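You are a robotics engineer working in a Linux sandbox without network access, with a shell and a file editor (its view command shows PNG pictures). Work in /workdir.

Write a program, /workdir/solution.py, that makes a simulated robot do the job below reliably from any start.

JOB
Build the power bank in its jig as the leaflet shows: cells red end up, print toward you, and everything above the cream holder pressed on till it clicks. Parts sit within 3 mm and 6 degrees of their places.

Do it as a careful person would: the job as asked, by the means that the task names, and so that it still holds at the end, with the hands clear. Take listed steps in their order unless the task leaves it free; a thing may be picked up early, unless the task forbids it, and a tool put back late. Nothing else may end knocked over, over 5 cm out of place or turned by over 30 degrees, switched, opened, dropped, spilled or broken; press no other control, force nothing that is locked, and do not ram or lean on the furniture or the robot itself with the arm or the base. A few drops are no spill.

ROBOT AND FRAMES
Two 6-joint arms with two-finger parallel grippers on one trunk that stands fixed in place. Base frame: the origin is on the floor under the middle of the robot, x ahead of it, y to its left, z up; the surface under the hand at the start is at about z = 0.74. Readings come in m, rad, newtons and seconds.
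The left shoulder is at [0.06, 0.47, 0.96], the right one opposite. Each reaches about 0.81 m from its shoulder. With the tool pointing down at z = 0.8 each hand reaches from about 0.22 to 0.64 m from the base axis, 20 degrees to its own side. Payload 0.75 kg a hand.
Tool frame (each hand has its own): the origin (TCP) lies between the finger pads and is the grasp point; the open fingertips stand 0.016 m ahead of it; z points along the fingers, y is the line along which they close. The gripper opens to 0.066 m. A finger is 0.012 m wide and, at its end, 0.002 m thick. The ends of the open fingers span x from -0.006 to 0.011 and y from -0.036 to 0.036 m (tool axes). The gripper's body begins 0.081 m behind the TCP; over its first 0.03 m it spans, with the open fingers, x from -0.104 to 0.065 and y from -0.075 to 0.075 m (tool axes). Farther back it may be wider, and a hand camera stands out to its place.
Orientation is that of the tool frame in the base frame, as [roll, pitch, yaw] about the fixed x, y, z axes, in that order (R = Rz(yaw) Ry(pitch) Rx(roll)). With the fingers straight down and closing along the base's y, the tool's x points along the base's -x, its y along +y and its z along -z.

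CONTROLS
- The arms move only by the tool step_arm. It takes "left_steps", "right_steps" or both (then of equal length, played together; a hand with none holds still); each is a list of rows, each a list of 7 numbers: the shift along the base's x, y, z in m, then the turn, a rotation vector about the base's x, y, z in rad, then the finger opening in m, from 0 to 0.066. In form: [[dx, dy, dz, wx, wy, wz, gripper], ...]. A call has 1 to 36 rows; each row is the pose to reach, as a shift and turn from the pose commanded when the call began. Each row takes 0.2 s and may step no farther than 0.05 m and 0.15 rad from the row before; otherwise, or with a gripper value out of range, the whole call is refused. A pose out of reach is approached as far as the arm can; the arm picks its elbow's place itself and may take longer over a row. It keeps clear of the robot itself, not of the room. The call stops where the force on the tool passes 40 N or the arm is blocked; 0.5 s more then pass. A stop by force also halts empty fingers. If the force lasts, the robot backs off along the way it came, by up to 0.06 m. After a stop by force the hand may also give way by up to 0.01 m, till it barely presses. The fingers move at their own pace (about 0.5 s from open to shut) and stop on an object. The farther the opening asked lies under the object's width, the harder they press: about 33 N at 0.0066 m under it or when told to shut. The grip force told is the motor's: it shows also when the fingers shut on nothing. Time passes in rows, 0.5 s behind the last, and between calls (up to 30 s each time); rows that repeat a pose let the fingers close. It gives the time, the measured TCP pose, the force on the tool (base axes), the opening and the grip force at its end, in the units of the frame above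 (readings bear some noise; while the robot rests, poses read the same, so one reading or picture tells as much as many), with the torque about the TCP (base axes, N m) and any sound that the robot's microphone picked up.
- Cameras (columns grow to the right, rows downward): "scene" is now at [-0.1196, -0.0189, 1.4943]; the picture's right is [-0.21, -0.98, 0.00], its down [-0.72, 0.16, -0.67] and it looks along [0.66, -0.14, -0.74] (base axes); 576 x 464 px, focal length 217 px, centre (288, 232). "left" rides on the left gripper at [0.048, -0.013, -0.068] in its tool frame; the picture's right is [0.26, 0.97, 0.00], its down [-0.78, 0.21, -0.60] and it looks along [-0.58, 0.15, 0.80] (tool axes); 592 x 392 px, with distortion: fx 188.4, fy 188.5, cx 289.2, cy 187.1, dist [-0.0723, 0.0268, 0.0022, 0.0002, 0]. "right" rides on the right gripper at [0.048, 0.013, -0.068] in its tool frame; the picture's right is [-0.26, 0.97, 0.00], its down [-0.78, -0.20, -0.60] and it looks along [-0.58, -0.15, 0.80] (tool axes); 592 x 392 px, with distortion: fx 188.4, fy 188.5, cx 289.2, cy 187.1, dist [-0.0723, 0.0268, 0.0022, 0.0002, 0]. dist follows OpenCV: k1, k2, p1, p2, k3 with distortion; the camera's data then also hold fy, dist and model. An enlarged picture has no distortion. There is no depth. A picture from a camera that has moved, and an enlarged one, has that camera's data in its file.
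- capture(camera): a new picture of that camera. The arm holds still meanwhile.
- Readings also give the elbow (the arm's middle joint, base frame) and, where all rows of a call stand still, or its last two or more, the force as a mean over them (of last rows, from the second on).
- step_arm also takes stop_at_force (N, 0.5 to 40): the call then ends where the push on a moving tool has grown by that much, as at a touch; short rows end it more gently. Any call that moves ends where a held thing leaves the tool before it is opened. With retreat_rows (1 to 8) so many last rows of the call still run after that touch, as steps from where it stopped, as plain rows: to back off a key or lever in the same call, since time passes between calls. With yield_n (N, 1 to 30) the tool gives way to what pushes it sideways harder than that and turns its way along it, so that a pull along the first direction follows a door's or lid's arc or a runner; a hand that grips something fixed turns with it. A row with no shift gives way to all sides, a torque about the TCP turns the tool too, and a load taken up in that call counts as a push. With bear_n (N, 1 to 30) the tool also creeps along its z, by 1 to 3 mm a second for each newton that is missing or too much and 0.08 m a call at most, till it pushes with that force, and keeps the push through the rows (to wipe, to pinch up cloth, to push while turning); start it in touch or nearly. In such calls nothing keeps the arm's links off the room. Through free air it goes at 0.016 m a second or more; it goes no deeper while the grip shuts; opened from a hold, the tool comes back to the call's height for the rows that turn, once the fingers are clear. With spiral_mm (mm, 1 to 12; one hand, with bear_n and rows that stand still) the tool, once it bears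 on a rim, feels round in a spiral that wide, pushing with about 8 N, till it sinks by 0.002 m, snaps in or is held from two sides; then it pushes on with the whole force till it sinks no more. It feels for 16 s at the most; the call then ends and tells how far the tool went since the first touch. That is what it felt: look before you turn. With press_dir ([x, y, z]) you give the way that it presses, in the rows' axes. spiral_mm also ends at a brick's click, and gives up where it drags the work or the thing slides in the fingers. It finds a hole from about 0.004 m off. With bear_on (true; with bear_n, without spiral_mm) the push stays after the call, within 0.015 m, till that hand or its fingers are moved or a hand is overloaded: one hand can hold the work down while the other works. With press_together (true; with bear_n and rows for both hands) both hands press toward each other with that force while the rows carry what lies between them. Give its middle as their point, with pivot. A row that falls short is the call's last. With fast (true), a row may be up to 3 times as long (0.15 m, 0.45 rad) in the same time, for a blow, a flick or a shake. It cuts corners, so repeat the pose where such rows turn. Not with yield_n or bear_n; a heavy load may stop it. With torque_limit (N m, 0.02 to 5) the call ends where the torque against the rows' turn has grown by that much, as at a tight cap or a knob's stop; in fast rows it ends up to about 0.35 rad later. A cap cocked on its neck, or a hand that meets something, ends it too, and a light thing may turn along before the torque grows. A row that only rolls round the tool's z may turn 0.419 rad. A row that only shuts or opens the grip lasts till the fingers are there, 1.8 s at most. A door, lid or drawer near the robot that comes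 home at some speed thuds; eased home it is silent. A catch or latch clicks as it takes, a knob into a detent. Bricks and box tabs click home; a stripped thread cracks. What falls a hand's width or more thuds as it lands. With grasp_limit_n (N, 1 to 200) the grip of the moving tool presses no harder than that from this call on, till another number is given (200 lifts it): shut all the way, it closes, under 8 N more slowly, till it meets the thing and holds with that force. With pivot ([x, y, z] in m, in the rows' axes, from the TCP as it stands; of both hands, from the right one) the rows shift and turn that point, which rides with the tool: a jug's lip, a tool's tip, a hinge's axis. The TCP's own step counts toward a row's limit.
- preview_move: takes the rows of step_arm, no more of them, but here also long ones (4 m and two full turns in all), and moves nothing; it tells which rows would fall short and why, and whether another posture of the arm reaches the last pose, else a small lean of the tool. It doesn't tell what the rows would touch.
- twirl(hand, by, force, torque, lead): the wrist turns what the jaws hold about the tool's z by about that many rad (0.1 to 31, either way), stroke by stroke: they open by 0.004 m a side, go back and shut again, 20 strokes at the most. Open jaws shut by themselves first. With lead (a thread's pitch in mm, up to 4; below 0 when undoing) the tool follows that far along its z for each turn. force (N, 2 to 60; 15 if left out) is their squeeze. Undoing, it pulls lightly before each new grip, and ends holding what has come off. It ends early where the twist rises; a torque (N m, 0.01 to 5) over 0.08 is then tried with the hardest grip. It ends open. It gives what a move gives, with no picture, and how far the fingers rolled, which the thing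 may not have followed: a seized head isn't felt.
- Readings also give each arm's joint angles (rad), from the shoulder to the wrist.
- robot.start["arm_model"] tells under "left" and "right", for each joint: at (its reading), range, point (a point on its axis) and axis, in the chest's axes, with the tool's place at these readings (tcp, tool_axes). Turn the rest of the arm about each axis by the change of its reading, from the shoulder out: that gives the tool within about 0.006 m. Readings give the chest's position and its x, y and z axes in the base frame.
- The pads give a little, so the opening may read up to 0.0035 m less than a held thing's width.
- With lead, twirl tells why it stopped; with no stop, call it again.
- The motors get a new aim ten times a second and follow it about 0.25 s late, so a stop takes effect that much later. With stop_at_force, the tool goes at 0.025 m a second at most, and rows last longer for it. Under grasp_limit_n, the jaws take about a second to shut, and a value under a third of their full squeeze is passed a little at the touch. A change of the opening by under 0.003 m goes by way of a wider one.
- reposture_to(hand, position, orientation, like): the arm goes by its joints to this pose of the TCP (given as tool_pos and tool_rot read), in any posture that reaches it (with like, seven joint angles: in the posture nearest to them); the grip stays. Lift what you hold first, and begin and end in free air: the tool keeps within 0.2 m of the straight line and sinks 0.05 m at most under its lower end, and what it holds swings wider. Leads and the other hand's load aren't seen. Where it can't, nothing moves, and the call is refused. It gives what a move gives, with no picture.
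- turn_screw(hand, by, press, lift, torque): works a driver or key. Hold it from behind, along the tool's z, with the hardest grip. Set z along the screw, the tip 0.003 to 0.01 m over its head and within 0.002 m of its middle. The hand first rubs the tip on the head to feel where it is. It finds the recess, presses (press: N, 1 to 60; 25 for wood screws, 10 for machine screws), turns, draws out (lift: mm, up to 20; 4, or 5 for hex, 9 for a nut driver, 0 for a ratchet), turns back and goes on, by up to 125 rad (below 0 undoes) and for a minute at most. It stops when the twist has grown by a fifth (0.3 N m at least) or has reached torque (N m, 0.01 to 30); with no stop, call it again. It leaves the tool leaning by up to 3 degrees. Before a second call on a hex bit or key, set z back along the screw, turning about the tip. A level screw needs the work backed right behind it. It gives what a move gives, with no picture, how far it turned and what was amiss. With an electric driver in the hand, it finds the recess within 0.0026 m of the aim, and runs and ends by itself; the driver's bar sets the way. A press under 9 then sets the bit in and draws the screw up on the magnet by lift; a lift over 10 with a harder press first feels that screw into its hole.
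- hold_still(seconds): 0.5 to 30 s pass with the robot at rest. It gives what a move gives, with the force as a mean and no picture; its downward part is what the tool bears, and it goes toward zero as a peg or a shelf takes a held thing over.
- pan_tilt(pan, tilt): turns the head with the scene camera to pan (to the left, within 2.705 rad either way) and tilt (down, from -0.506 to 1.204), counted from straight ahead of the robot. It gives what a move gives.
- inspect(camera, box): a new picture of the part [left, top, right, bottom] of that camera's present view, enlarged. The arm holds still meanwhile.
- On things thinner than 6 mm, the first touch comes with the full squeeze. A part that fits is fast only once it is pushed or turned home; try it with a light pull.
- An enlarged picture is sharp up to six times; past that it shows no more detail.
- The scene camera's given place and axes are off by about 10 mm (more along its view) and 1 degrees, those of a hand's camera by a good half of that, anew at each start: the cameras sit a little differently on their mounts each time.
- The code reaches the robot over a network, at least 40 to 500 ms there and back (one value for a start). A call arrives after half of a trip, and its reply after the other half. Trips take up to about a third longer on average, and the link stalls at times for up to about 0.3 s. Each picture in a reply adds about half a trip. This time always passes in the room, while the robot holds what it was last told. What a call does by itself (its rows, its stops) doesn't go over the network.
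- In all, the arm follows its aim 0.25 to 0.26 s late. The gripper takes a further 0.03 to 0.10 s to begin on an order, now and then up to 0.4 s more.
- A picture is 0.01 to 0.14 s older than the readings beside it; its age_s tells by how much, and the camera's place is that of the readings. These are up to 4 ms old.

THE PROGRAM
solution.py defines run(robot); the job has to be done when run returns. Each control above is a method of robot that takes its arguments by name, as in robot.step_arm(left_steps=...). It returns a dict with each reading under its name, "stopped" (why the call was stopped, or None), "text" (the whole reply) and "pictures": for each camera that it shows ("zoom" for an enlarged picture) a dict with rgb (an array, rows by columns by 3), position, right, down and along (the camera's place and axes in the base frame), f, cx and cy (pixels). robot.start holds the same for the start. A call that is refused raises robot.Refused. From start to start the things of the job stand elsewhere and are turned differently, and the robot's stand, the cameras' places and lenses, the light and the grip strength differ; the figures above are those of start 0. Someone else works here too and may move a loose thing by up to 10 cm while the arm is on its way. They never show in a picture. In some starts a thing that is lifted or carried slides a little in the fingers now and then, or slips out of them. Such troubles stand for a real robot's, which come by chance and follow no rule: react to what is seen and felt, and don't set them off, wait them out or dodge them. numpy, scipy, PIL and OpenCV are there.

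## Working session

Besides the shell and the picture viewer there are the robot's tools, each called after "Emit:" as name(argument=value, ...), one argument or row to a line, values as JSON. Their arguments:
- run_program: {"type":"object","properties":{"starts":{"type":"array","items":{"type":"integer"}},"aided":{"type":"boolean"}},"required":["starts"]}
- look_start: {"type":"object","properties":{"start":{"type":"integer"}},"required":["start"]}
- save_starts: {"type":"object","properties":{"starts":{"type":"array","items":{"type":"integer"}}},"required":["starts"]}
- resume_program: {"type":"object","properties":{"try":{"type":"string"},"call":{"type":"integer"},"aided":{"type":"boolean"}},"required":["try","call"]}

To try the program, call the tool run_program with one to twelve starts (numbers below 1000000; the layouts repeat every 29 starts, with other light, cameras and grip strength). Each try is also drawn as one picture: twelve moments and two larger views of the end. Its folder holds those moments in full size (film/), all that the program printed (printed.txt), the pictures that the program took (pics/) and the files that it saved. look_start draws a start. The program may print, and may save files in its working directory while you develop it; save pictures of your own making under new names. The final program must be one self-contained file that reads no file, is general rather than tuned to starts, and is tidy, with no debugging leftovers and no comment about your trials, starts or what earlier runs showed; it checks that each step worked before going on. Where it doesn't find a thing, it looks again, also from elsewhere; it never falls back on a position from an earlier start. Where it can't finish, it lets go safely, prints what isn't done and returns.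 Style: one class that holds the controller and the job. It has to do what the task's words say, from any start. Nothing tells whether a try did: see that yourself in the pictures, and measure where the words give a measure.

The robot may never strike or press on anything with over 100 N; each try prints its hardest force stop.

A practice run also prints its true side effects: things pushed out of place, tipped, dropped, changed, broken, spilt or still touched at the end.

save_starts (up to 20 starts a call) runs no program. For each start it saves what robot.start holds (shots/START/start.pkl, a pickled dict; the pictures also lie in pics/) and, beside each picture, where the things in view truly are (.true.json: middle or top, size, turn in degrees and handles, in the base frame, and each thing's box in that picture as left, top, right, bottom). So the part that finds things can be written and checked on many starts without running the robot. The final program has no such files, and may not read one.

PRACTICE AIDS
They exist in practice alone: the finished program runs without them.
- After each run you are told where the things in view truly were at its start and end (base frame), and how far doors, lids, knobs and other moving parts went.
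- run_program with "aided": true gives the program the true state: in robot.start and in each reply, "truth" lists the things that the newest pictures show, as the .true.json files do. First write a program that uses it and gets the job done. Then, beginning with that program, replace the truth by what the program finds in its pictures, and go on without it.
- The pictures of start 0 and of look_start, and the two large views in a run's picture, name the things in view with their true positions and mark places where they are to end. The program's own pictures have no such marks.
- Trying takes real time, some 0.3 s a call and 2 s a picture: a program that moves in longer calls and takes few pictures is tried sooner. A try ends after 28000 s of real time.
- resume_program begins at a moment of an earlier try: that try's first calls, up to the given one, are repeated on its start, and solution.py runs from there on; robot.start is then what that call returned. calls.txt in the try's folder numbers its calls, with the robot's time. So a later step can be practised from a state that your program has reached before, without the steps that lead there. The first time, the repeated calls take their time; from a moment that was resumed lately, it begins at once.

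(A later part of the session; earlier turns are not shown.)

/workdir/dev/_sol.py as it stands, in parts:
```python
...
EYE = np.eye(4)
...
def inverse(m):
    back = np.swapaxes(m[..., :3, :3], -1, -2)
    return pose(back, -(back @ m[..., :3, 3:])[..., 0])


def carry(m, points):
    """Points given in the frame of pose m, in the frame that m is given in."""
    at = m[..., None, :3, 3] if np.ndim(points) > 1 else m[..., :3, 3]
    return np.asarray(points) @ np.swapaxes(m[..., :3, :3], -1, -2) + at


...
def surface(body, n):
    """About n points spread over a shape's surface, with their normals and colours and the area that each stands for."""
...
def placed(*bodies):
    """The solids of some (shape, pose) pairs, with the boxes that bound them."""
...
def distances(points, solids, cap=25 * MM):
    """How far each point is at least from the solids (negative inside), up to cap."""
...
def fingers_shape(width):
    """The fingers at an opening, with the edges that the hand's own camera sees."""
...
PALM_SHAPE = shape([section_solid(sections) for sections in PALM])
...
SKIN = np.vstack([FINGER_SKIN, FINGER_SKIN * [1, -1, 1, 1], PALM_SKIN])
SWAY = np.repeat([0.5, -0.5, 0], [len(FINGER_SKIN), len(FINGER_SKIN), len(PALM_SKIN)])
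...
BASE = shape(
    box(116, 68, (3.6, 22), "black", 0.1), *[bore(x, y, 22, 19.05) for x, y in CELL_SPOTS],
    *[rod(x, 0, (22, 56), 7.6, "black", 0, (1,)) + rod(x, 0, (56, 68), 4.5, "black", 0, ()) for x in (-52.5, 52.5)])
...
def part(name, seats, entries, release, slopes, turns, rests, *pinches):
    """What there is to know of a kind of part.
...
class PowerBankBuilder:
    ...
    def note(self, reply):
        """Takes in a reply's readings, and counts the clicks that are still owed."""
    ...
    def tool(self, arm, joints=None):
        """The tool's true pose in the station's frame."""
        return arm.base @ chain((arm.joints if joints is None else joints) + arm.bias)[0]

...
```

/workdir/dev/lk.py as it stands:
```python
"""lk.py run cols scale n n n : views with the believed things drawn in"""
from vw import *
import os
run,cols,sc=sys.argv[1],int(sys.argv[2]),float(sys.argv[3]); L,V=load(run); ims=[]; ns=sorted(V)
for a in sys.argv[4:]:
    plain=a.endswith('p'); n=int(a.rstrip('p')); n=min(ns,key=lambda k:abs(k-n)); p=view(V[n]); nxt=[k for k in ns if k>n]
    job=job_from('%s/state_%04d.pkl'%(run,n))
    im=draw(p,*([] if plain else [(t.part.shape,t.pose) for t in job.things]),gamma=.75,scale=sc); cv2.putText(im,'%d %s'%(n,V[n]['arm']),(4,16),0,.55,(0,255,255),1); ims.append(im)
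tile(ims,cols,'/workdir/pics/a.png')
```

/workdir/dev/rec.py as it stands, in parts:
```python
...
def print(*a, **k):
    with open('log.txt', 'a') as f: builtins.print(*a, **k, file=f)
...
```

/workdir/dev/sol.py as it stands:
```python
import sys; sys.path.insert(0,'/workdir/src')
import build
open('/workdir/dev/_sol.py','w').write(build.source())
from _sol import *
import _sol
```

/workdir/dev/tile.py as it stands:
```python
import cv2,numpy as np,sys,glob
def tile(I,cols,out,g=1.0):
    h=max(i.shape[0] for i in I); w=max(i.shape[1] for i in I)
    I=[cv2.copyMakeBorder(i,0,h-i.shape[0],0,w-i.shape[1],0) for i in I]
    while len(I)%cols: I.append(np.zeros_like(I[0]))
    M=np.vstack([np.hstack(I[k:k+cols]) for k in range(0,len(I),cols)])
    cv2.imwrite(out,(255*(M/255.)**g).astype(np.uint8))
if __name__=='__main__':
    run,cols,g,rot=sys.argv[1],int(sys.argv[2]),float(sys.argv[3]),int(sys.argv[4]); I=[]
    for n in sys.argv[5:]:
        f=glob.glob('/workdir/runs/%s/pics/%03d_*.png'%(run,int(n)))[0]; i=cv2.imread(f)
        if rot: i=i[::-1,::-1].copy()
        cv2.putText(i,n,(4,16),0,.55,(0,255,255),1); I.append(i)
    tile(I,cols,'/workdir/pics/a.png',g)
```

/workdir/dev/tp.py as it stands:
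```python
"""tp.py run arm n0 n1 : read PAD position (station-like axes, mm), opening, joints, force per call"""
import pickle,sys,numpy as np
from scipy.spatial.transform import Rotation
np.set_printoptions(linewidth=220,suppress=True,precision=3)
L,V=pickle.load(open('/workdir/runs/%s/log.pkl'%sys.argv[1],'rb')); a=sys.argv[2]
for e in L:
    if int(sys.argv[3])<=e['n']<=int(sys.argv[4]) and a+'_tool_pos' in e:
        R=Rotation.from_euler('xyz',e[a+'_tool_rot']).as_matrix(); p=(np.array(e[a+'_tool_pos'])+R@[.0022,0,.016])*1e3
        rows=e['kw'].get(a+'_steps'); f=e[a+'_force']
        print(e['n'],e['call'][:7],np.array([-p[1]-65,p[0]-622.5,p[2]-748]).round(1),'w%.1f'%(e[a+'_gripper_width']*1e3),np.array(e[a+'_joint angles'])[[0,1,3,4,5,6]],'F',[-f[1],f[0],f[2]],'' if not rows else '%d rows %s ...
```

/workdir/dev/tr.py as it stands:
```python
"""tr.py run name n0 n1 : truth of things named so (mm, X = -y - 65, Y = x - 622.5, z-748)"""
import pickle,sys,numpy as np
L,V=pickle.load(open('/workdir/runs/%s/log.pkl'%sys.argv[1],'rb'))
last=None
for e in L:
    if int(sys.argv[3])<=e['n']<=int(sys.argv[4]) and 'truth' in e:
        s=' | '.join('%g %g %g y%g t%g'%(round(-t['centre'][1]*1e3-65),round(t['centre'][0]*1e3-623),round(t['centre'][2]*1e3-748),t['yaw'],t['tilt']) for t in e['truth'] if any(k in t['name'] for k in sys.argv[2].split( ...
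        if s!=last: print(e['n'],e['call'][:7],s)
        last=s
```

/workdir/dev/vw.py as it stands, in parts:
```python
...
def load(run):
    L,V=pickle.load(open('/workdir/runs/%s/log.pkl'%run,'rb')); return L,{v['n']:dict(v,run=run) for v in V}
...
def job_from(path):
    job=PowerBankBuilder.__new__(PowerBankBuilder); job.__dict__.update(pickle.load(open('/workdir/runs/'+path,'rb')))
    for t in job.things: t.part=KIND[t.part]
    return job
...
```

```bash
cd /workdir/runs; awk '/== board/,0' 034_start10/log.txt | grep -v -E 'REFUSED|near|far|  thing' | cut -c1-150 | head -230
```

```text
== board [ 0.  0. 66.] call 241 real 682
   gone plug 0.44
     scene white 0.90 [  32. -106.   10.] 1.60 plug
     scene white 0.41 [ 195. -274.   10.] 0.00 
     scene white 0.39 [ 216. -264.   10.] 0.00 
     scene white 0.27 [ 156. -274.   10.] 0.00 
     scene white 0.26 [ 175. -266.   10.] 0.00 
     scene white 0.23 [ 178. -286.   10.] 0.00 
     scene white 0.22 [320.  58.  10.] 0.71 display
   doubt plug 1.60 [  20. -105.    3.] plug 1.71
   examined board 1.29 [ 0.3 -0.1 -0.2 -7.8 -9.6  1.6] tilt 1
  chart [0.9 5.4]
  pick 8.6 right [ 3.  -0.  15.5] 0.007
Snag: the board is not where it was.
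   gone board -0.52
     scene green 0.24 [ 212. -103.   10.] 1.15 board
     scene green 0.11 [220. -45.  10.] 1.16 board
     scene green 0.09 [ 200. -160.   10.] 1.14 board
   doubt board 1.16 [214. -99.   1.] board 1.24
   examined board 1.18 [ 0.   0.2 -0.1  1.2  2.6  1.9] tilt 29
  chart [0.9 5.4]
  pick 8.6 right [ 3.518  0.    15.568] 0.007
   278 at  [-0.5 -0.5  0.1] [-1. -2.  7.] 
   opening 6.3 for 7.0
   281 in hand 0.79/268 [-1.1  0.   0.1] [  5. -12.   0.] sd [0.3 0.3 0.3] [5. 7. 5.]
  move right pass 8.4
   287 in hand 0.76/274 [2.4 0.2 5.5] [-11.  19.   1.] sd [0.4 0.3 0.2] [3. 7. 7.]
   296 at  [-0.2  0.4 -1. ] [-3. -3.  4.] 
   opening 26.0 for 27.0
   300 in hand 0.83/108 [0.  0.1 0.3] [ -7. -13.  -2.] sd [0.4 0.1 0.3] [3. 7. 7.]
  move left pass 4.4
   306 in hand 0.83/107 [-0.8  0.5 -0.3] [ 2. -0.  3.] sd [0.5 0.2 0.1] [2. 9. 6.]
   316 at  [2.2 1.4 1.8] [  5. -10.  -1.] 
   opening 53.1 for 54.4
   320 in hand 0.84/314 [-0.8 -0.2  0.3] [ 8. -1.  6.] sd [0.4 0.1 0.3] [3. 8. 4.]
  move right seat 0.8
   lowest 0.0 [5.3 5.6 6.  6.3 6.3 6.7 7.1 7.4 7.8]
   326 stack right 0.74/222 [ 0.3 -0.4 -1.1] [-1. -3.  2.] sd [0.2 0.2 0.3] [3. 3. 2.]
  SOUND 328 heard snap
   peck 328 [0. 0.] 0.3 [-1.8  0.2 11.5] [ 0.  -0.5  0.9] [-30.  -7.  -1.] [11.1, 12.5, -4.8]
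   331 stack right 0.81/264 [-0.   0.   0.6] [-1. -0.  3.] sd [0.1 0.3 0.3] [3. 2. 2.]
   seated 0.84 [-0.1  0.3  0.2 10.   4.4  0. ]
== display [24.  0. 75.] call 331 real 911
   examined display 1.27 [-0.2 -0.1 -0.   1.5  9.6  1.6] tilt 1
   blues [ 0.72 -0.01]
  chart [ 8.2 11.4]
  pick 9.9 right [-0. -0. 12.] 0.018000000000000002
   344 at  [ 0.3 -0.3  1.2] [ 2.  4. -8.] 
   opening 16.7 for 18.0
   347 in hand 0.90/102 [ 1.  -0.2  0.6] [ 4.  6. -2.] sd [0.3 0.3 0.7] [20. 13.  6.]
  move right seat 8.8
   lowest 0.0 [4.2 4.6 5.  5.4 5.7 6.  6.4 6.8 7.2]
   351 stack right 0.81/184 [-0.3  0.4  0.1] [-2. -1.  8.] sd [0.3 0.2 0.3] [3. 4. 2.]
   peck 356 [0. 0.] 2.4 [-2.9  1.3  7.6] [ 1.5 -1.3  6.5] [-24.  -7.  -6.] [16.3, 5.7, 0.0]
   358 stack right 0.78/198 [-0.3  0.5  0.3] [-0. -1.  4.] sd [0.3 0.2 0.3] [3. 4. 2.]
  SOUND 363 heard snap
   peck 363 [0.  0.2] 3.8 [ 0.3 -0.6 18.5] [-0.  -1.3  0.3] [-30. -14.  -1.] [17.3, 5.7, -1.4]
   366 stack right 0.76/294 [ 1.1 -0.4  0. ] [-3.  0. -6.] sd [0.4 0.3 0.3] [3. 4. 2.]
   seated 0.98 [ 0.1 -0.   0.3  0.8  5.2  2.2]
== shell [0. 0. 4.] call 366 real 989
   examined shell 1.13 [   -0.1    -0.2     0.2     4.6   264.  -3129.8] tilt 5
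   contrast 0.811 374
  chart [0.8 4.1]
  pick 1.9 right [ -1.414 -36.5    77.586] 0.003
   382 at  [-0.7  0.3  0.5] [-1.  1. -5.] 
   opening 2.5 for 3.0
   385 in hand 0.88/118 [0.1 0.1 1.1] [-0.  6. -0.] sd [0.2 0.2 0.2] [3. 3. 2.]
  move right seat 1.7
   lowest 0.0 [1.9 2.7 3.1 3.6 4.6 5.6 6.6 7.6 8.6]
   389 stack right 0.56/377 [ 0.   0.2 -0.2] [-1. -1.  1.] sd [0.5 0.4 0.8] [4. 4. 4.]
   peck 394 [0. 0.] 5.4 [-5.7  0.5 59.4] [-2.   0.6 48.7] [-8. -2. -2.] [-6.3, -3.6, 0.2]
   sunk [-2.   0.5 29.3] [-5. -1. -4.] [5.0, 2.9, 2.3]
   396 stack right 0.64/394 [ 0.2 -0.4  0.2] [-1.  1. -1.] sd [0.4 0.4 0.6] [4. 4. 3.]
   peck 400 [0. 0.] 0.7 [-1.8 -0.  22.5] [ 0.1  0.2 10.6] [ 3.  2. -3.] [-4.1, -2.1, 2.9]
   sunk [0.7 0.6 1. ] [ 2.  5. -2.] [-7.9, -4.0, 2.4]
   404 stack right 0.75/511 [ 0.2 -0.2  0.4] [-1.  2. -5.] sd [0.4 0.3 0.4] [4. 4. 2.]
   seated 0.89 [-0.3 -0.2  0.9 -0.4  6.3  1.1]
   press tilt 25 roll 0 touch [-0.3  0.7  0.9]
  SOUND 415 heard snap
    F 3 [-0.1  0.9 -0.4] [-3.9, -1.6, 6.3]
   418 stack right 0.74/437 [-1.2  0.7  0.5] [-0.  0. -0.] sd [0.2 0.4 0.3] [4. 3. 3.]
   seated 0.67 [ 0.1  0.3 -0.5  0.1 -5.3 -8.5]
== lid [ 0.  0. 87.] call 418 real 1082
   examined lid 1.67 [-1.7 -2.2  2.  -4.4 -0.9 -0.4] tilt 0
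  chart [0.7 6.4]
  pick 7.0 right [ 0.518 19.2   14.068] 0.011
   437 at  [-0.7 -1.3 -0.5] [ 0. -1.  3.] 
   opening 9.0 for 11.0
   440 in hand 0.56/165 [-1.4 -1.9 -3.1] [ 55. -11. -24.] sd [0.2 0.2 0.3] [6. 4. 3.]
  move right rest 6.2
   446 down  [-4.2  4.4  8.6] [15. 10.  1.] 
  pick 5.7 right [ 0.    19.907 15.293] 0.055
   456 at  [-0.4 -0.  -0.1] [ 5.  1. -4.] 
   opening 54.8 for 55.0
   459 in hand 0.69/283 [-1.1  0.1 -0.1] [-10.   2.  -4.] sd [0.2 0.2 0.1] [3. 4. 4.]
  move right seat 5.5
   lowest 0.0 [ 8.3  8.7  9.   9.4  9.8 10.2 10.5 10.9 11.3]
   464 stack right 0.78/104 [-0.4  1.8  0.7] [-0.  4. -3.] sd [0.4 0.3 0.3] [3. 4. 3.]
   peck 469 [0. 0.] 3.2 [ 0.1 -0.6 15.4] [ 0.6 -0.8  1.4] [-7. -5.  2.] [12.5, 11.9, 1.1]
   sunk [ 0.4 -0.7  1.2] [ 3. -3.  2.] [13.5, 13.2, -0.5]
   473 stack right 0.80/55 [0.3 0.2 0.6] [-3. -2.  0.] sd [0.9 0.7 0.6] [3. 3. 3.]
   seated 0.74 [ 0.3 -0.5  0.8  2.3 -3.9 -6.7]
   press tilt 33 roll 0 touch [-0.   0.6  0.4]
    F 3 [-0.4  1.1  0.1] [-7.9, -6.3, 6.9]
    F 6 [-0.4  1.1 -0.1] [4.0, 3.1, 10.4]
    F 9 [-0.4  1.3 -0.2] [3.7, 2.4, 13.1]
  SOUND 487 heard snap
    F 12 [-0.2  0.7 -1.1] [10.6, 7.5, 15.6]
    F 15 [ 0.   0.5 -1.3] [1.1, 2.4, 15.7]
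    F 18 [ 0.3  0.  -1.6] [15.4, 11.3, 20.2]
   492 stack right 0.67/88 [-0.2 -0.9 -0.7] [-3. -2. -1.] sd [0.3 0.2 0.3] [2. 4. 3.]
   seated 0.72 [ 0.1 -0.2  0.3 -1.7  0.7 -2.3]
== button [42.  0. 82.] call 492 real 1203
   examined button 1.61 [ -0.2  -0.2  -0.1 -15.2   0.2   4.9] tilt 3
   contrast 0.008 498
  chart [5.8 9.1]
  pick 6.1 right [-0.866 -0.5    8.268] 0.01
   504 at  [ 1.  -0.6 -0.1] [-3.  6. -1.] 
   opening 8.8 for 10.0
   507 in hand 0.85/12 [ 0.3 -0.  -0.2] [-2. -2. -0.] sd [0.7 0.6 1.1] [46. 54. 35.]
  move right seat 7.3
   lowest 0.008 [-2.4 -2.  -2.  -1.5 -1.4 -1.  -1.   0.   1. ]
   510 stack right 0.80/74 [ 0.9 -1.1 -0.2] [ 0.  1. -2.] sd [0.4 0.5 0.3] [5. 5. 2.]
   peck 515 [0. 0.] 1.9 [-1.3  1.3 18.5] [ 0.8  0.6 11.1] [-14. -10.  -4.] [12.3, 7.7, 1.1]
   517 stack right 0.87/78 [ 0.1 -0.4  0. ] [-0.  0. -0.] sd [0.4 0.5 0.3] [5. 5. 2.]
   peck 522 [ 0.  -0.2] 2.3 [-3.6 -0.2 15.7] [ 1.9  0.3 11. ] [-12.  -9.  -4.] [12.4, 6.8, 2.2]
   peck 528 [-0.2 -0.5] 2.3 [-3.7 -0.3 14.3] [ 0.5 -0.4  7.5] [-16. -13.  -6.] [13.1, 9.0, -0.6]
   531 stack right 0.81/120 [-0.1 -0.  -0.2] [-0.  0. -0.] sd [0.4 0.5 0.3] [5. 5. 3.]
   seated 0.90 [-0.1  0.2  5.  -4.4  2.4  0. ]
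   press tilt 25 roll 0 touch [-1.7  1.6  0.4]
  SOUND 541 heard snap
    F 3 [-0.5  0.6 -0.7] [7.8, 5.3, 10.6]
   544 stack right 0.75/148 [-1.5  1.9  0.9] [-1. -4.  2.] sd [0.2 0.5 0.2] [5. 2. 2.]
   seated 0.83 [-0.2 -0.   2.8  0.4  1.5  0.7]
== plug [-37.   0.  84.] call 544 real 1313
   examined plug 1.62 [ 0.2  0.9 -0.6 -1.9 15.6 12.2] tilt 2
  chart [2.  6.7]
  pick 4.7 right [-0.    -0.707 15.793] 0.016
   556 at  [ 0.1 -0.2  0.7] [-1. -3.  6.] 
   opening 15.1 for 16.0
   559 in hand 0.84/47 [-0.8  0.3  0.7] [ 15. -18.   9.] sd [0.1 0.3 0.8] [8. 9. 9.]
  move right seat 4.8
   lowest 0.0 [2.5 3.  3.5 4.  4.5 5.  5.5 6.  6.5]
   567 stack right 0.78/63 [ 0.3 -0.2 -0.4] [-0.  0. -1.] sd [0.4 0.5 0.4] [5. 4. 3.]
   568 stack left 0.73/209 [-0.5  0.3 -0.1] [-2. -4. -3.] sd [0.5 0.2 0.2] [2. 3. 2.]
   jab 576 [0. 0.] 1.3 [ 0.8 -0.  11.1] [ 1.5 -0.8  7.5] [ 9. -1.  5.]
    F 4 [ 1.3 -0.8  3.9] [-9. 19. -1.] [8.0, 7.8, 5.7]
  SOUND 578 heard snap
    F 7 [-0.3 -0.3 -0.2] [-29.  37. -10.] [11.1, 11.3, 8.9]
   581 stack right 0.84/91 [ 0.3 -0.4  0.7] [1. 0. 1.] sd [0.4 0.5 0.4] [5. 4. 2.]
   seated 0.88 [ 0.3 -0.2  0.3 27.8  7.7  3.4]
== plug [ 3.  0. 84.] call 581 real 1407
   examined plug 1.56 [   1.2   -8.8    3.4 -585.4 1699.9 2125.6] tilt 82
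  chart [1.6 6.2]
  pick 3.9 right [-0.    -0.866 16.   ] 0.016
   600 at  [ 0.6 -0.  -1.8] [ 1.  2. -0.] 
   opening 14.9 for 16.0
   603 in hand 0.87/51 [-0.9 -0.1 -0.9] [ 40. -24.  -1.] sd [0.1 0.7 0.4] [ 7. 12. 10.]
  move right seat 1.9
   lowest 0.0005 [0.4 0.9 1.4 1.9 2.4 2.9 3.4 3.9 4.4]
   611 stack right 0.65/83 [ 1.3 -0.6 -0.5] [-2. -4.  7.] sd [0.4 0.4 0.2] [4. 4. 3.]
   612 stack left 0.72/123 [-0.6 -1.2  1.1] [-0. -0.  1.] sd [0.6 0.5 0.3] [5. 3. 2.]
   jab 619 [0. 0.] 0.3 [0.6 0.  8.3] [ 0.9 -0.   8.3] [ 1. -2.  1.]
    F 4 [-0.2 -0.6  4.7] [-18.  22. -16.] [-6.0, -6.3, 6.5]
    F 7 [ 0.  -0.3  3.6] [-25.  39. -23.] [0.9, -0.5, 10.7]
   624 stack right 0.73/93 [ 0.5 -0.5  0.3] [ 1.  2. -3.] sd [0.4 0.4 0.2] [4. 4. 3.]
   625 stack left 0.69/120 [ 1.  -0.4  0.3] [1. 2. 2.] sd [0.5 0.4 0.3] [4. 2. 2.]
   jab 632 [0.  0.2] 0.7 [0.5 0.6 8.9] [0.2 0.  4.7] [-6.  7. -6.]
  SOUND 633 heard snap
    F 4 [-0.3  0.5  3. ] [-20.  26. -17.] [-2.5, -1.9, 6.3]
   636 stack right 0.43/110 [-0.1  0.4  1.2] [ 0. -2.  3.] sd [0.4 0.6 0.4] [5. 4. 4.]
   seated 0.94 [ -0.6  -0.5   2.2  -8.9   5.1 -30. ]
== plug [-17.   0.  84.] call 636 real 1541
   examined plug 1.76 [ 0.1 -0.5  0.7  2.5 -5.3  4.9] tilt 87
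  chart [12.3 16.8]
  pick 19.4 right [ 0.088 -0.281 21.27 ] 0.016
   654 at  [1.3 5.3 7.2] [ 15.   9. -15.] 
   opening 0.0 for 16.0
Snag: the fingers missed the plug.
   examined plug 1.72 [ 0.3  1.5 -1.  11.4 19.2  7.3] tilt 87
  chart [12.3 16.8]
  pick 22.7 right [ 0.  -1.  16.5] 0.016
   677 at  [-1.7  1.1  3.6] [ 8.  4. -1.] 
   opening 14.7 for 16.0
   680 in hand 0.88/58 [-0.1 -0.7 -1.1] [11. 45. 25.] sd [0.4 0.1 0.7] [22. 12.  8.]
  move right rest 19.7
   684 down  [ 0.6 -1.3  0.2] [-2. -4. -2.] 
  pick 16.6 right [ 0.    -1.777 21.2  ] 0.016
   692 at  [ 1.  -0.5 -0.6] [-2. -1. -3.] 
   opening 14.7 for 16.0
   695 in hand 0.74/48 [-2.   1.9 -0.3] [  3. -13. -66.] sd [0.6 0.4 0.6] [17. 16. 12.]
  move right seat 13.1
   lowest 0.004 [-2.  -1.5 -1.3 -0.8 -0.7 -0.7 -0.7 -0.6 -0.1]
   701 stack right 0.50/69 [-0.2  2.2  1.5] [ 1.  4. -4.] sd [0.4 0.6 0.3] [5. 5. 5.]
   702 stack left 0.50/198 [0.9 3.1 1.1] [-6.  7. -9.] sd [0.6 0.4 0.3] [4. 3. 3.]
   jab 710 [0. 0.] 1.4 [ 0.1 -0.2  7.5] [0.7 0.8 7. ] [-1.  4.  1.]
    F 4 [-0.2  0.9  4.2] [-18.  25. -13.] [-2.5, -3.7, 7.5]
    F 7 [-0.5  0.8  3.2] [-28.  41. -22.] [7.7, 6.9, 10.5]
   715 stack right 0.67/45 [ 0.3 -0.8  1. ] [ 0. -0. -1.] sd [0.4 0.5 0.3] [5. 4. 4.]
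   716 stack left 0.61/151 [-0.2  0.1 -1.1] [-6.  4. -6.] sd [0.6 0.4 0.3] [4. 4. 4.]
   jab 724 [ 0.  -0.2] 1.5 [ 0.7 -0.7  9. ] [2.9 1.5 7.1] [ 8. -7.  6.]
    F 4 [1.3 5.  2.8] [-12.   9.   2.] [-1.2, 0.0, 8.8]
  SOUND 726 heard pop, pop
   728 stack right 0.27/134 [-2.6 -0.5 -2.3] [ 0. -1.  0.] sd [0.4 0.6 0.4] [5. 4. 4.]
   seated 0.42 [0.  0.  1.4 0.  0.  0. ]
   731 stack left 0.33/277 [-0.6 -0.8 -1.3] [-1.  1. -3.] sd [0.9 0.4 0.3] [4. 4. 3.]
   seated 0.67 [ -0.1  -0.7   3.2 -13.1 -13.3 -23.1]
   press tilt 41 roll 0 touch [-0.6  1.   2.1]
  SOUND 740 heard snap, snap
    F 3 [ 0.9  1.6 -0.6] [-2.2, -1.1, 7.4]
    F 6 [ 1.2  1.3 -1. ] [-2.8, -2.4, 11.0]
    F 9 [ 1.1  1.1 -1. ] [3.7, 2.4, 12.7]
    F 12 [ 1.6  0.6 -0.9] [7.3, 5.3, 15.3]
   746 stack right 0.28/231 [-2.8 -0.4 -0.2] [-0. -2.  1.] sd [0.4 0.7 0.4] [5. 4. 4.]
   seated 0.78 [ -1.4  -0.8   4.   31.4  44.7 -46.7]
   747 stack right 0.31/231 [-2.8 -0.9  0.1] [-0.  1. -2.] sd [0.4 0.6 0.3] [5. 4. 4.]
   seated 0.79 [ -1.4  -0.8   4.2  31.8  41.6 -48.6]
   press tilt 33 roll 0 touch [-1.5  3.2  3.1]
    F 3 [-1.6  3.7  2.8] [4.2, 3.0, 8.0]
    F 6 [-2.   2.8  2.5] [-1.0, 0.7, 10.3]
    F 9 [-1.8  2.8  2.4] [12.5, 10.5, 13.4]
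    F 12 [-0.8  2.1  2.3] [4.2, 3.7, 13.9]
   762 stack right 0.24/242 [-3.  -1.1 -0.5] [-0.  1. -2.] sd [0.5 0.6 0.4] [5. 4. 4.]
   seated 0.69 [ -1.3  -0.9   4.3  31.   18.  -50.8]
   press tilt 33 roll 0 touch [1.6 4.2 3.1]
    F 3 [1.7 5.1 2.6] [8.6, 5.5, 9.8]
    F 6 [2.  4.8 2.5] [3.4, 2.7, 10.7]
  SOUND 771 heard pop
    F 9 [2.3 3.5 1.5] [1.5, 1.6, 11.5]
    F 12 [2.8 3.1 1.3] [-0.1, 0.7, 14.8]
```

```bash
cd /workdir/dev; for s in 0 1 2 5 7; do echo "## $s"; n=$(grep -m1 '== rail' ../runs/034_start$s/log.txt | awk '{print $(NF-2)}'); ./py tr.py 034_start$s holder $n 900 | awk '{k=$5" "$7; if(k!=l)printf "%s:%s,%s ", $1,$5,$7; l=k}'; echo; grep SOUND ../runs/034_start$s/log.txt | tr '\n' ' '; echo; done; echo; ./py tr.py 034_start10 holder 100 900 | awk '{k=$5" "$7; if(k!=l)printf "%s:%s,%s ", $1,$5,$7; l=k}';  grep SOUND ../runs/034_start10/log.txt | tr '\n' ' '; cat ../runs/034_start2/printed.txt | head -30
```

```text
## 0
503:64,t0 550:65,t10 551:65,t8 552:64,t0 560:65,t1 561:64,t0 682:65,t3 683:65,t5 686:65,t4 
  SOUND 561 heard snap   SOUND 685 heard snap 
## 1
449:64,t0 493:65,t7 494:65,t10 495:64,t0 
  SOUND 505 heard snap   SOUND 583 heard snap 
## 2
547:64,t0 587:65,t7 589:64,t0 641:66,t4 642:65,t4 
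  SOUND 600 heard snap   SOUND 641 heard snap 
## 5
479:64,t0 521:65,t10 522:64,t0 523:65,t0 525:64,t0 577:65,t4 
  SOUND 534 heard snap   SOUND 580 heard snap 
## 7
642:64,t0 686:65,t3 687:65,t10 688:65,t9 692:65,t10 693:65,t9 703:65,t10 704:65,t12 706:65,t9 708:65,t8 747:65,t5 748:64,t0 750:65,t3 751:65,t2 
  SOUND 704 heard snap   SOUND 750 heard snap 

100:0,t0 105:1,t0 106:65,t0 107:66,t0 108:136,t20 109:98,t0 110:91,t0 111:90,t0 112:77,t1 113:81,t0 114:83,t0 115:68,t0 116:64,t0 158:65,t10 159:64,t0 162:65,t10 164:64,t0 172:65,t1 174:64,t0 328:65,t1 329:64,t0 356:65,t1 357:64,t0 393:65,t0 394:64,t0 469:65,t0 470:64,t0 571:65,t0 572:64,t0 573:65,t0 575:64,t0 576:65,t0 577:64,t0 617:65,t0 620:64,t0 622:65,t0 626:65,t1 627:67,t1 629:68,t1 630:71,t5 631:72,t5 632:68,t3 652:68,t2 655:68,t1 656:68,t3 677:68,t2 679:68,t3 703:68,t4 704:68,t3 718:68,t2 720:69,t2 721:69,t1 722:70,t4 723:68,t3 725:68,t1 726:68,t0 744:68,t1 745:68,t0 756:68,t1 757:68,t0 760:68,t2 761:68,t0 768:68,t3 774:68,t0 788:69,t2 789:68,t0 816:68,t1 817:68,t2 821:68,t3 822:68,t0 837:68,t1 838:68,t0 850:68,t2 851:68,t1 852:68,t0 871:68,t1 872:68,t0 875:68,t1 876:68,t0 887:68,t1 889:68,t0 894:68,t2 895:68,t0   SOUND 172 heard snap   SOUND 238 heard snap   SOUND 328 heard snap   SOUND 363 heard snap   SOUND 415 heard snap   SOUND 487 heard snap   SOUND 541 heard snap   SOUND 578 heard snap   SOUND 633 heard snap   SOUND 726 heard pop, pop   SOUND 740 heard snap, snap   SOUND 771 heard pop   SOUND 801 heard snap   SOUND 817 heard pop   SOUND 820 heard pop   SOUND 834 heard snap   SOUND 872 heard snap   SOUND 902 heard snap cell:52 cell:28 cell:52 cell:34 cell:51 cell:48 cell:48 cell:48 holder:140 rail:56 rail:41 []
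calls 646 pics 179 real 1540 s cpu 150
```

```bash
cd /workdir/dev; awk '/== rail \[  0. -22/,0' ../runs/034_start0/log.txt | cut -c1-150 | head -50; ./py tr.py 034_start0 rail 564 640 | head -30; ./py tp.py 034_start10 right 644 656; ./py tr.py 034_start5 holder 400 460 | head -40;  grep -n -B6 -A3 slipped ../runs/034_start5/log.txt
```

```text
== rail [  0. -22.  57.] call 564 real 1220
   examined rail 1.70 [ -0.8  -1.3   1.  -22.4  37.3   0.8] tilt 1
  chart [3.7 6.7]
  pick 20.5 left [-42.586  -0.     16.586] 0.012
   574 far 0.85/131 [-1.4 -0.5  2.1] [-15.   1.  -1.] sd [0.3 1.  0.4] [5. 7. 2.]
   576 near 0.81/125 [0.1 0.1 0.2] [ 2. -1.  1.] sd [0.2 0.7 0.2] [4. 5. 2.]
   577 at  [ 0.9 -0.4 -0.2] [ 0. -0. -3.] 
   opening 0.0 for 12.0
Snag: the fingers missed the rail.
REFUSED reposture_to it found no way there; nothing moved
   gone rail -0.17
     scene red 0.22 [-132.   -9.   10.] 1.26 rail
   examined rail 1.24 [   12.7    -3.     -3.2   676.5 -1151.4  -137.2] tilt 10
  chart [3.7 6.7]
  pick 38.7 left [-43.004  -0.174  16.275] 0.012
   595 far 0.34/83 [-1.5 -0.7  1.8] [ 1. 11.  5.] sd [0.7 1.  1.9] [37. 33. 14.]
Snag: the rail is not where it was.
   examined rail 1.46 [ -13.1   -8.    17.2 -854.9 1700.4  327.5] tilt 107
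  chart [3.7 6.7]
  pick 59.3 left [-11.496   1.087  15.807] 0.0088
  blocker board 59.3 -> 47.9, 1.0
   608 far 0.82/332 [-0.6 -0.1  0.8] [-1.  5. -3.] sd [0.7 0.1 0.3] [6. 3. 2.]
   610 near 0.80/333 [-0.  -0.2  0.3] [1. 1. 0.] sd [0.5 0.1 0.2] [5. 3. 2.]
   611 at  [-0.2 -0.   0.8] [0. 3. 3.] 
   opening 6.6 for 7.0
   614 in hand 0.77/246 [-0.2 -0.1  1.1] [-0.  8. -1.] sd [0.5 0.1 0.2] [6. 3. 3.]
REFUSED reposture_to it found no way there; nothing moved
REFUSED reposture_to it found no way there; nothing moved
   622 down  [-1.2  1.8  2.3] [  5. -12.   5.] 
  pick 47.9 left [-11.748  -0.322  16.254] 0.0088
   632 rake 0.65/192 [-1.1 -0.2  3.7] [-11.  27.  12.] sd [0.2 0.7 0.4] [ 6. 10.  3.]
Snag: the rail lay too far off and has been drawn nearer.
     scene red 0.18 [-131.  -29.   10.] 1.53 rail
   examined rail 1.59 [ -0.    0.2  -1.   -2.2 -94.4   1.3] tilt 91
  chart [3.7 6.7]
  pick 10.7 left [-40.     -1.732  16.7  ] 0.0088
   653 far 0.81/125 [-0.9 -1.1  1.7] [-7.  6.  1.] sd [0.1 1.  0.6] [4. 8. 2.]
   655 near 0.84/122 [ 0.4 -0.  -0.5] [ 0.  3. -1.] sd [0.1 0.7 0.4] [3. 6. 1.]
   658 at  [ 0.4 -0.2 -0.1] [-2.  4. -1.] 
   opening 7.3 for 8.8
   661 in hand 0.89/47 [-0.8 -0.  -0.3] [-6.  8.  3.] sd [0.2 0.7 0.3] [ 3. 13.  3.]
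  move left pass 7.4
   665 in hand 0.85/46 [ 0.3 -0.2  1.1] [-6. -4.  4.] sd [0.6 0.2 0.6] [ 6. 10.  9.]
   668 far 0.79/79 [ 0.2 -0.5  1. ] [10. -5.  3.] sd [0.7 0.5 0.5] [16. 17. 13.]
   670 near 0.79/69 [-0.5  0.1 -0.3] [-8.  1.  3.] sd [0.5 0.5 0.4] [15. 15. 13.]
   671 at  [-0.3  1.   0.5] [8. 4. 1.] 
   opening 11.0 for 12.0
   675 in hand 0.78/60 [ 0.1  1.2 -0.1] [-26.  16.  13.] sd [0.6 0.6 0.4] [23. 24. 18.]
  move right seat 2.4
   lowest 0.0 [2.4 2.4 2.4 2.4 2.7 3.1 3.5 3.7 4.1]
564 inspect -153 -24 12 y-146 t0 | 0 23 68 y-91 t0
578 step_ar -139 -12 17 y-153 t108 | 0 23 68 y-91 t0
633 step_ar -138 -12 18 y-153 t118 | 0 23 68 y-91 t0
634 step_ar -137 -12 19 y-154 t122 | 0 23 68 y-91 t0
635 step_ar -136 -12 19 y-154 t128 | 0 23 68 y-91 t0
636 step_ar -136 -12 19 y-155 t129 | 0 23 68 y-91 t0
637 step_ar -137 -12 19 y-155 t128 | 0 23 68 y-91 t0
638 step_ar -137 -26 6 y178 t90 | 0 23 68 y-91 t0
645 step_ar [  25.2 -128.3  139.8] w29.8 [ 0.752  0.817  0.82  -0.091  1.412 -0.115] F [11.4, -12.0, -2.2] 1 rows [-0.  0.  0.] 
646 repostu [ 44.  -98.   53.2] w29.8 [ 0.579  0.874  1.03   0.262  1.084 -1.311] F [-1.3, 0.7, 2.4]  
648 step_ar [ 41.2 -99.3  24.5] w29.8 [ 0.588  0.948  0.983  0.251  1.087 -1.286] F [8.1, -11.6, 2.7] 5 rows [-10.4   0.4 -22.2] 
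650 step_ar [ 38.1 -94.9  18.4] w29.8 [ 0.59   0.969  0.962  0.251  1.073 -1.281] F [11.5, -14.7, 8.6] 5 rows [ -4.7   0.4 -15.7] 
651 step_ar [ 37.3 -94.3  17.6] w29.8 [ 0.59   0.969  0.965  0.251  1.063 -1.276] F [2.2, -1.3, 11.5] 2 rows [ 1.2 -7.1 -8.2] 
652 step_ar [ 38.  -95.4  17. ] w29.8 [ 0.59   0.97   0.965  0.25   1.068 -1.272] F [6.2, -5.2, 13.1] 2 rows [-0.7 -2.7 -2.8] 
653 step_ar [ 38.1 -95.4  16.7] w29.8 [ 0.59   0.97   0.965  0.251  1.068 -1.272] F [7.2, -6.2, 13.7] 2 rows [-1.2 -1.8 -3.1] 
654 step_ar [ 37.7 -94.5  16.4] w29.8 [ 0.59   0.97   0.965  0.251  1.063 -1.272] F [7.2, -4.6, 17.6] 2 rows [-1.  -2.  -2.8] 
655 step_ar [ 38.1 -95.   16. ] w0.0 [ 0.59   0.974  0.962  0.251  1.07  -1.272] F [13.5, -12.8, 18.7] 1 rows [-0.  0.  0.] 
656 step_ar [ 37.4 -93.2  19.9] w30.0 [ 0.588  0.972  0.951  0.251  1.077 -1.274] F [0.3, -1.5, 0.7] 4 rows [ 5.7 19.  30.6] 
400 step_ar -335 -15 15 y-90 t0
423 step_ar -335 -15 16 y-90 t0
424 step_ar -336 -16 55 y-90 t0
426 repostu -278 -43 19 y-100 t5
447 step_ar -278 -42 60 y-100 t5
449 repostu -135 -179 135 y-125 t10
450 repostu -81 -354 28 y-150 t0
451 step_ar -84 -352 5 y-150 t0
452 step_ar -83 -351 1 y-150 t0
453 step_ar -83 -351 0 y-150 t0
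232-   418 near 0.92/334 [ 0.1 -0.  -0.2] [-0.  0.  0.] sd [0.1 0.1 0.2] [5. 3. 2.]
233-   422 at  [ 0.4 -0.1  0.7] [-0. -3. -1.] 
234-   opening 12.9 for 13.9
235-   425 in hand 0.89/269 [-0.4  0.2 -0.4] [-0.  1. -0.] sd [0.1 0.1 0.2] [5. 4. 2.]
236-  move left rest 6.5
237-  STOPPED 426 stopped (left hand): the held thing left the tool; the commanded pose is now the measured one
238:Snag: the holder slipped out of the fingers.
239-     scene cream 0.39 [-262.  -37.   10.] 1.47 holder
240-   examined holder 1.78 [   2.    -5.8    5.1 -250.3  -13.8 3126.8] tilt 5
241-  chart [1.5 6.6]
```

```bash
cd /workdir/dev; ./py lk.py 034_start0 2 1.4 574 576 595 632; cp ../pics/a.png ../pics/b.png;  ./py lk.py 034_start10 2 1.4 647 649 673 675; ./py tp.py 034_start0 left 574 580; ./py tr.py 034_start10 plug,display,lid 640 660
```

```text
575 step_ar [-133.1  -64.4   31.7] w34.2 [ 0.883  0.976  1.115 -0.986  0.813  1.571] F [-8.5, -7.1, 2.8] 5 rows [ -2.8  21.1 -12.4] 
577 step_ar [-132.3  -52.5   20. ] w34.2 [ 0.866  1.03   1.045 -0.97   0.81   1.536] F [-8.7, -8.1, 3.6] 6 rows [ -0.8  11.8 -11.9] 
578 step_ar [-132.3  -52.1   19.7] w0.0 [ 0.866  1.03   1.044 -0.965  0.81   1.534] F [-2.5, -2.1, 0.9] 1 rows [-0.  0.  0.] 
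579 step_ar [-132.4  -52.3   19.6] w34.9 [ 0.866  1.03   1.044 -0.965  0.81   1.531] F [5.1, 3.4, -1.9] 4 rows [ 2.6 -1.4  7.6] 
580 step_ar [-132.3  -79.5   48.1] w34.9 [ 0.904  0.909  1.189 -0.99   0.822  1.588] F [9.8, 8.9, -4.8] 7 rows [  2.2 -30.   33.9] 
640 inspect 24 -4 88 y-95 t3 | 0 -1 101 y-95 t3
650 step_ar 24 -3 88 y-95 t3 | 0 -1 101 y-95 t3
651 step_ar 24 -4 88 y-94 t2 | 0 -1 101 y-95 t2
652 step_ar 24 -4 88 y-94 t2 | 0 -2 101 y-95 t2
654 step_ar 24 -4 88 y-94 t2 | 0 -2 101 y-94 t2
655 step_ar 24 -4 87 y-94 t1 | 0 -2 101 y-94 t1
656 step_ar 23 -2 88 y-94 t3 | -1 0 101 y-94 t3
```

View /workdir/pics/b.png

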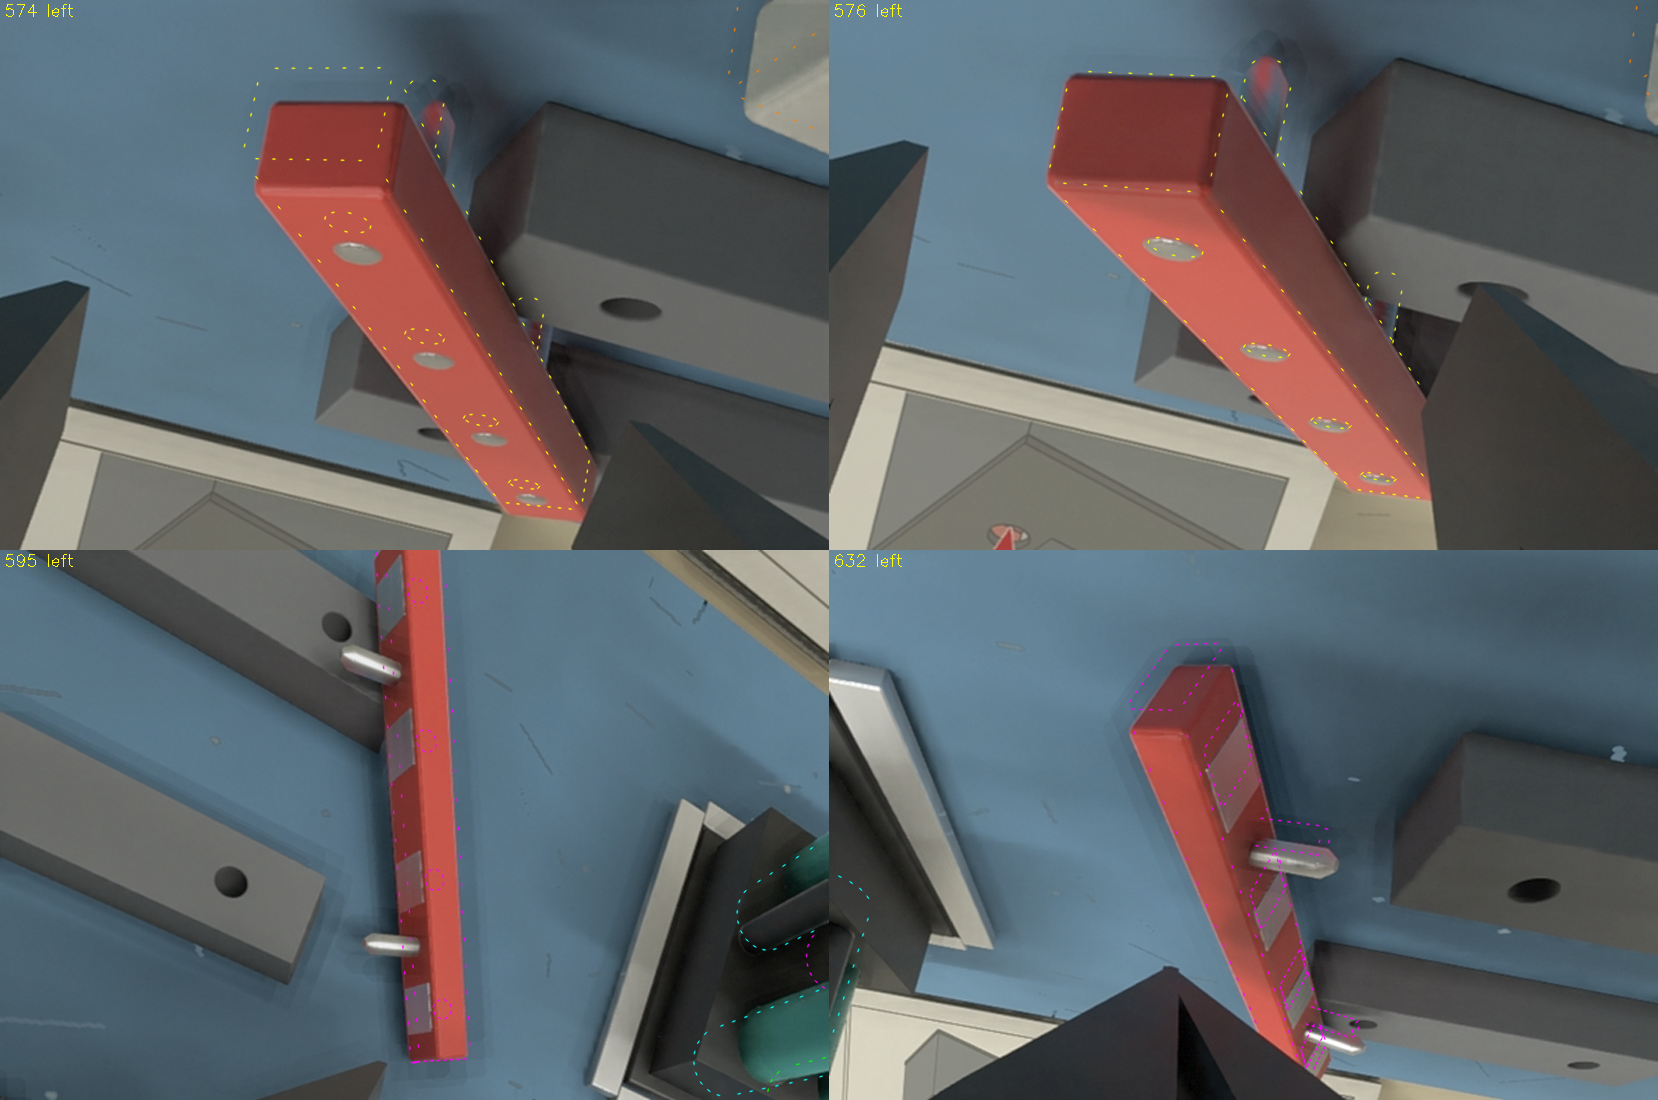

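View /workdir/pics/a.png

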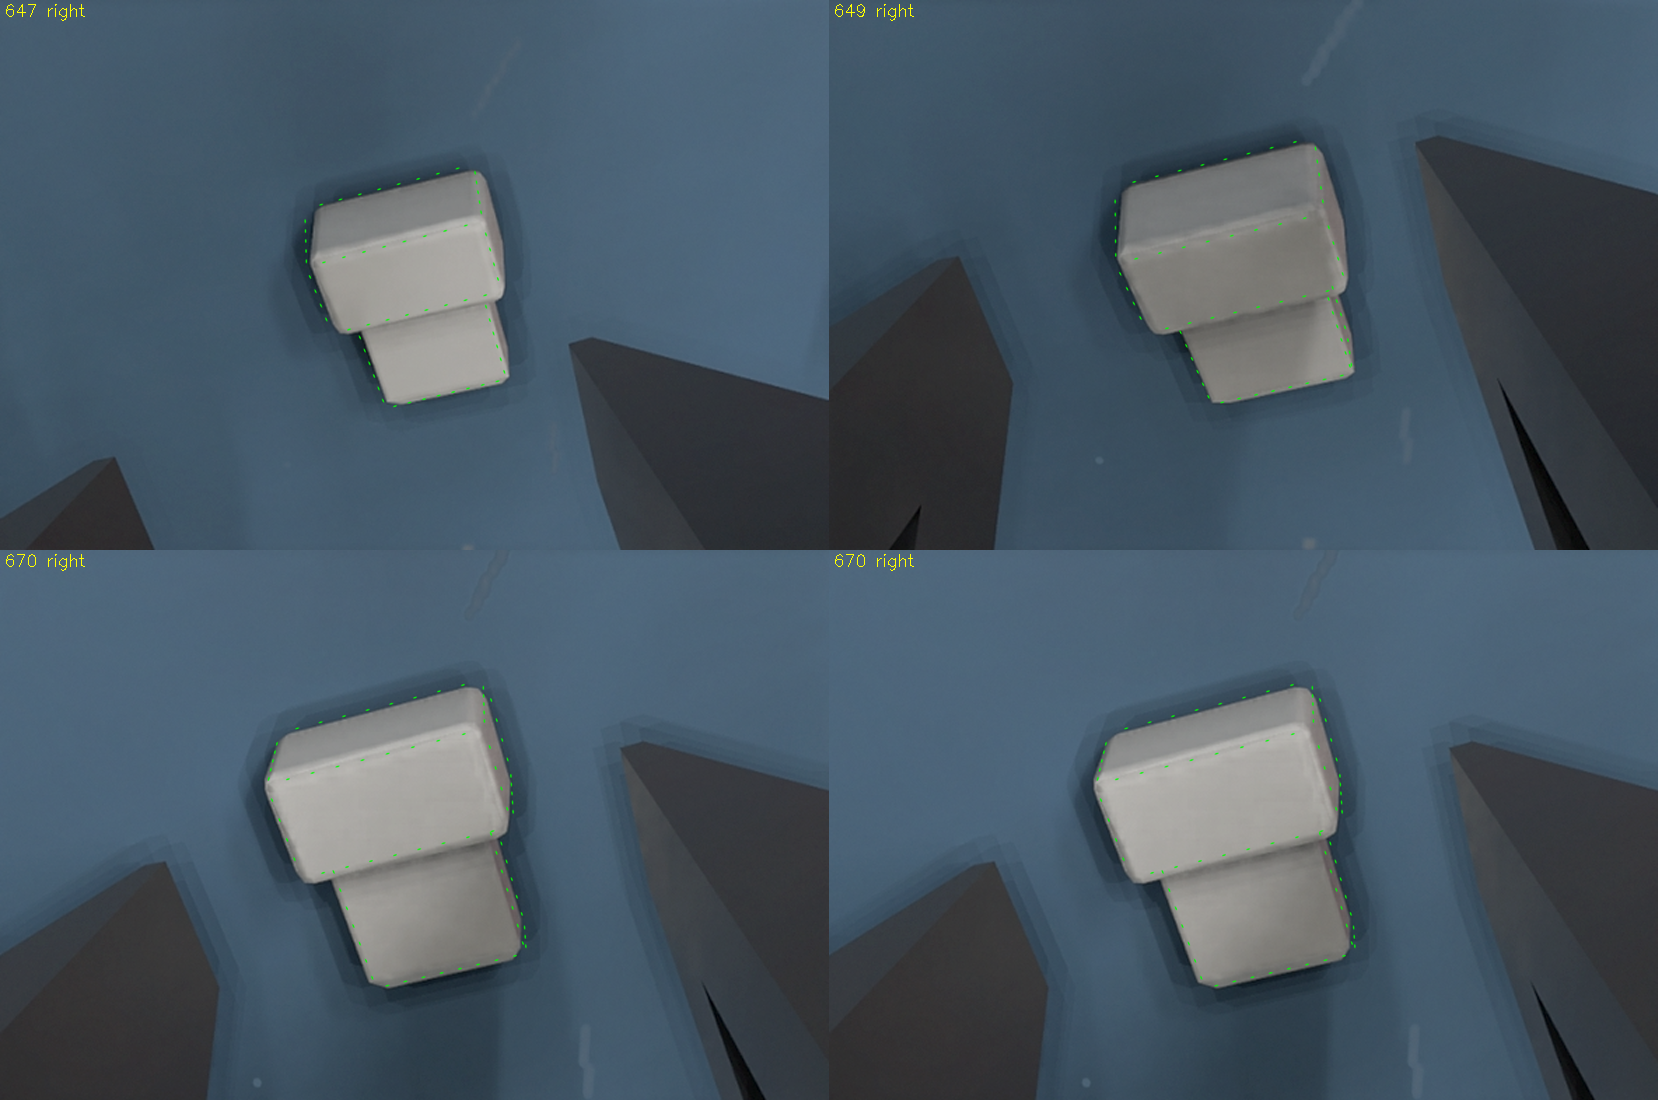

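```bash
cd /workdir/dev; cat > /tmp/g.py <<'E'
from vw import *
L,V=load('034_start10'); job=job_from('034_start10/state_0649.pkl'); arm=job.arms[0]
for e in L:
    if e['n'] in (648,650,651,654) and 'right_tool_pos' in e:
        job.note(e); T=job.tool(arm); st=placed((BASE,EYE),*[(t.part.shape,t.pose) for t in job.things if t.seated])
        local=SKIN[:,:3]+np.outer(SWAY*arm.opening,Y); d=distances(carry(T,local),st); i=(d-SKIN[:,3]).argmin()
        print(e['n'],'gap %.1f raw %.1f'%((d-SKIN[:,3]).min()*1e3,d[i]*1e3),local[i]*1e3,carry(T,local[i])*1e3)
        pts=np.vstack([carry(t.pose,surface(t.part.shape,3000).points) for t in job.things if t.seated and t.part.name in('lid','plug','button','shell')])
        loc=carry(inverse(T),pts); dd=distances(loc,placed((PALM_SHAPE,EYE),(fingers_shape(arm.opening),EYE))); k=dd.argsort()[:2]; print('   dense',dd[k]*1e3,loc[k]*1e3,pts[k]*1e3)
E
./py /tmp/g.py; ./py tr.py 034_start10 button 500 560; ls ../runs/034_start10/film
```

```text
648 gap 3.9 raw 8.4 [ 27.51 -48.19 -56.  ] [ 69.73 -46.44  87.65]
   dense [9.87 9.97] [[ 20.94 -59.85 -61.37]
 [ 21.53 -59.87 -61.02]] [[ 61.52 -36.85  94.6 ]
 [ 62.   -36.68  94.15]]
650 gap 0.8 raw 5.3 [ 27.51 -48.19 -56.  ] [ 67.29 -42.97  81.9 ]
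   dense [4.79 4.89] [[ 21.13 -56.18 -67.29]
 [ 21.72 -56.19 -66.95]] [[ 61.52 -36.85  94.6 ]
 [ 62.   -36.68  94.15]]
651 gap 0.5 raw 5.0 [ 27.51 -48.19 -56.  ] [ 67.03 -42.84  81.22]
   dense [4.49 4.6 ] [[ 21.15 -56.05 -67.96]
 [ 21.74 -56.07 -67.62]] [[ 61.52 -36.85  94.6 ]
 [ 62.   -36.68  94.15]]
654 gap 1.0 raw 5.6 [ 27.51 -48.19 -56.  ] [ 67.56 -43.03  79.97]
   dense [4.52 4.63] [[ 20.42 -56.39 -69.09]
 [ 21.01 -56.41 -68.75]] [[ 61.52 -36.85  94.6 ]
 [ 62.   -36.68  94.15]]
500 repostu 365 -116 7 y65 t0
505 step_ar 365 -116 7 y64 t1
506 step_ar 364 -116 47 y64 t1
507 inspect 364 -116 48 y64 t1
508 repostu 39 0 137 y-10 t4
509 step_ar 39 1 115 y-10 t4
511 step_ar 42 0 108 y-10 t4
512 step_ar 41 -2 109 y-10 t4
513 step_ar 41 -2 107 y-11 t4
514 step_ar 40 -2 110 y-11 t4
515 step_ar 40 0 102 y-11 t0
516 step_ar 40 0 113 y-10 t4
518 step_ar 41 -3 108 y-10 t4
520 step_ar 41 -1 108 y-10 t4
521 step_ar 43 -3 107 y-10 t4
522 step_ar 39 0 102 y-11 t0
523 step_ar 40 0 111 y-11 t4
524 step_ar 41 -5 106 y-10 t5
525 step_ar 40 -3 108 y-10 t4
526 step_ar 41 -1 109 y-11 t4
527 step_ar 43 -4 106 y-10 t4
528 step_ar 41 0 99 y-11 t0
529 step_ar 41 -1 94 y-13 t0
540 step_ar 41 0 94 y-13 t7
541 step_ar 41 0 93 y-12 t0
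00_0s.png
01_38s.png
02_82s.png
03_157s.png
04_235s.png
05_328s.png
06_455s.png
07_635s.png
08_825s.png
09_1017s.png
10_1188s.png
11_1370s.png
```

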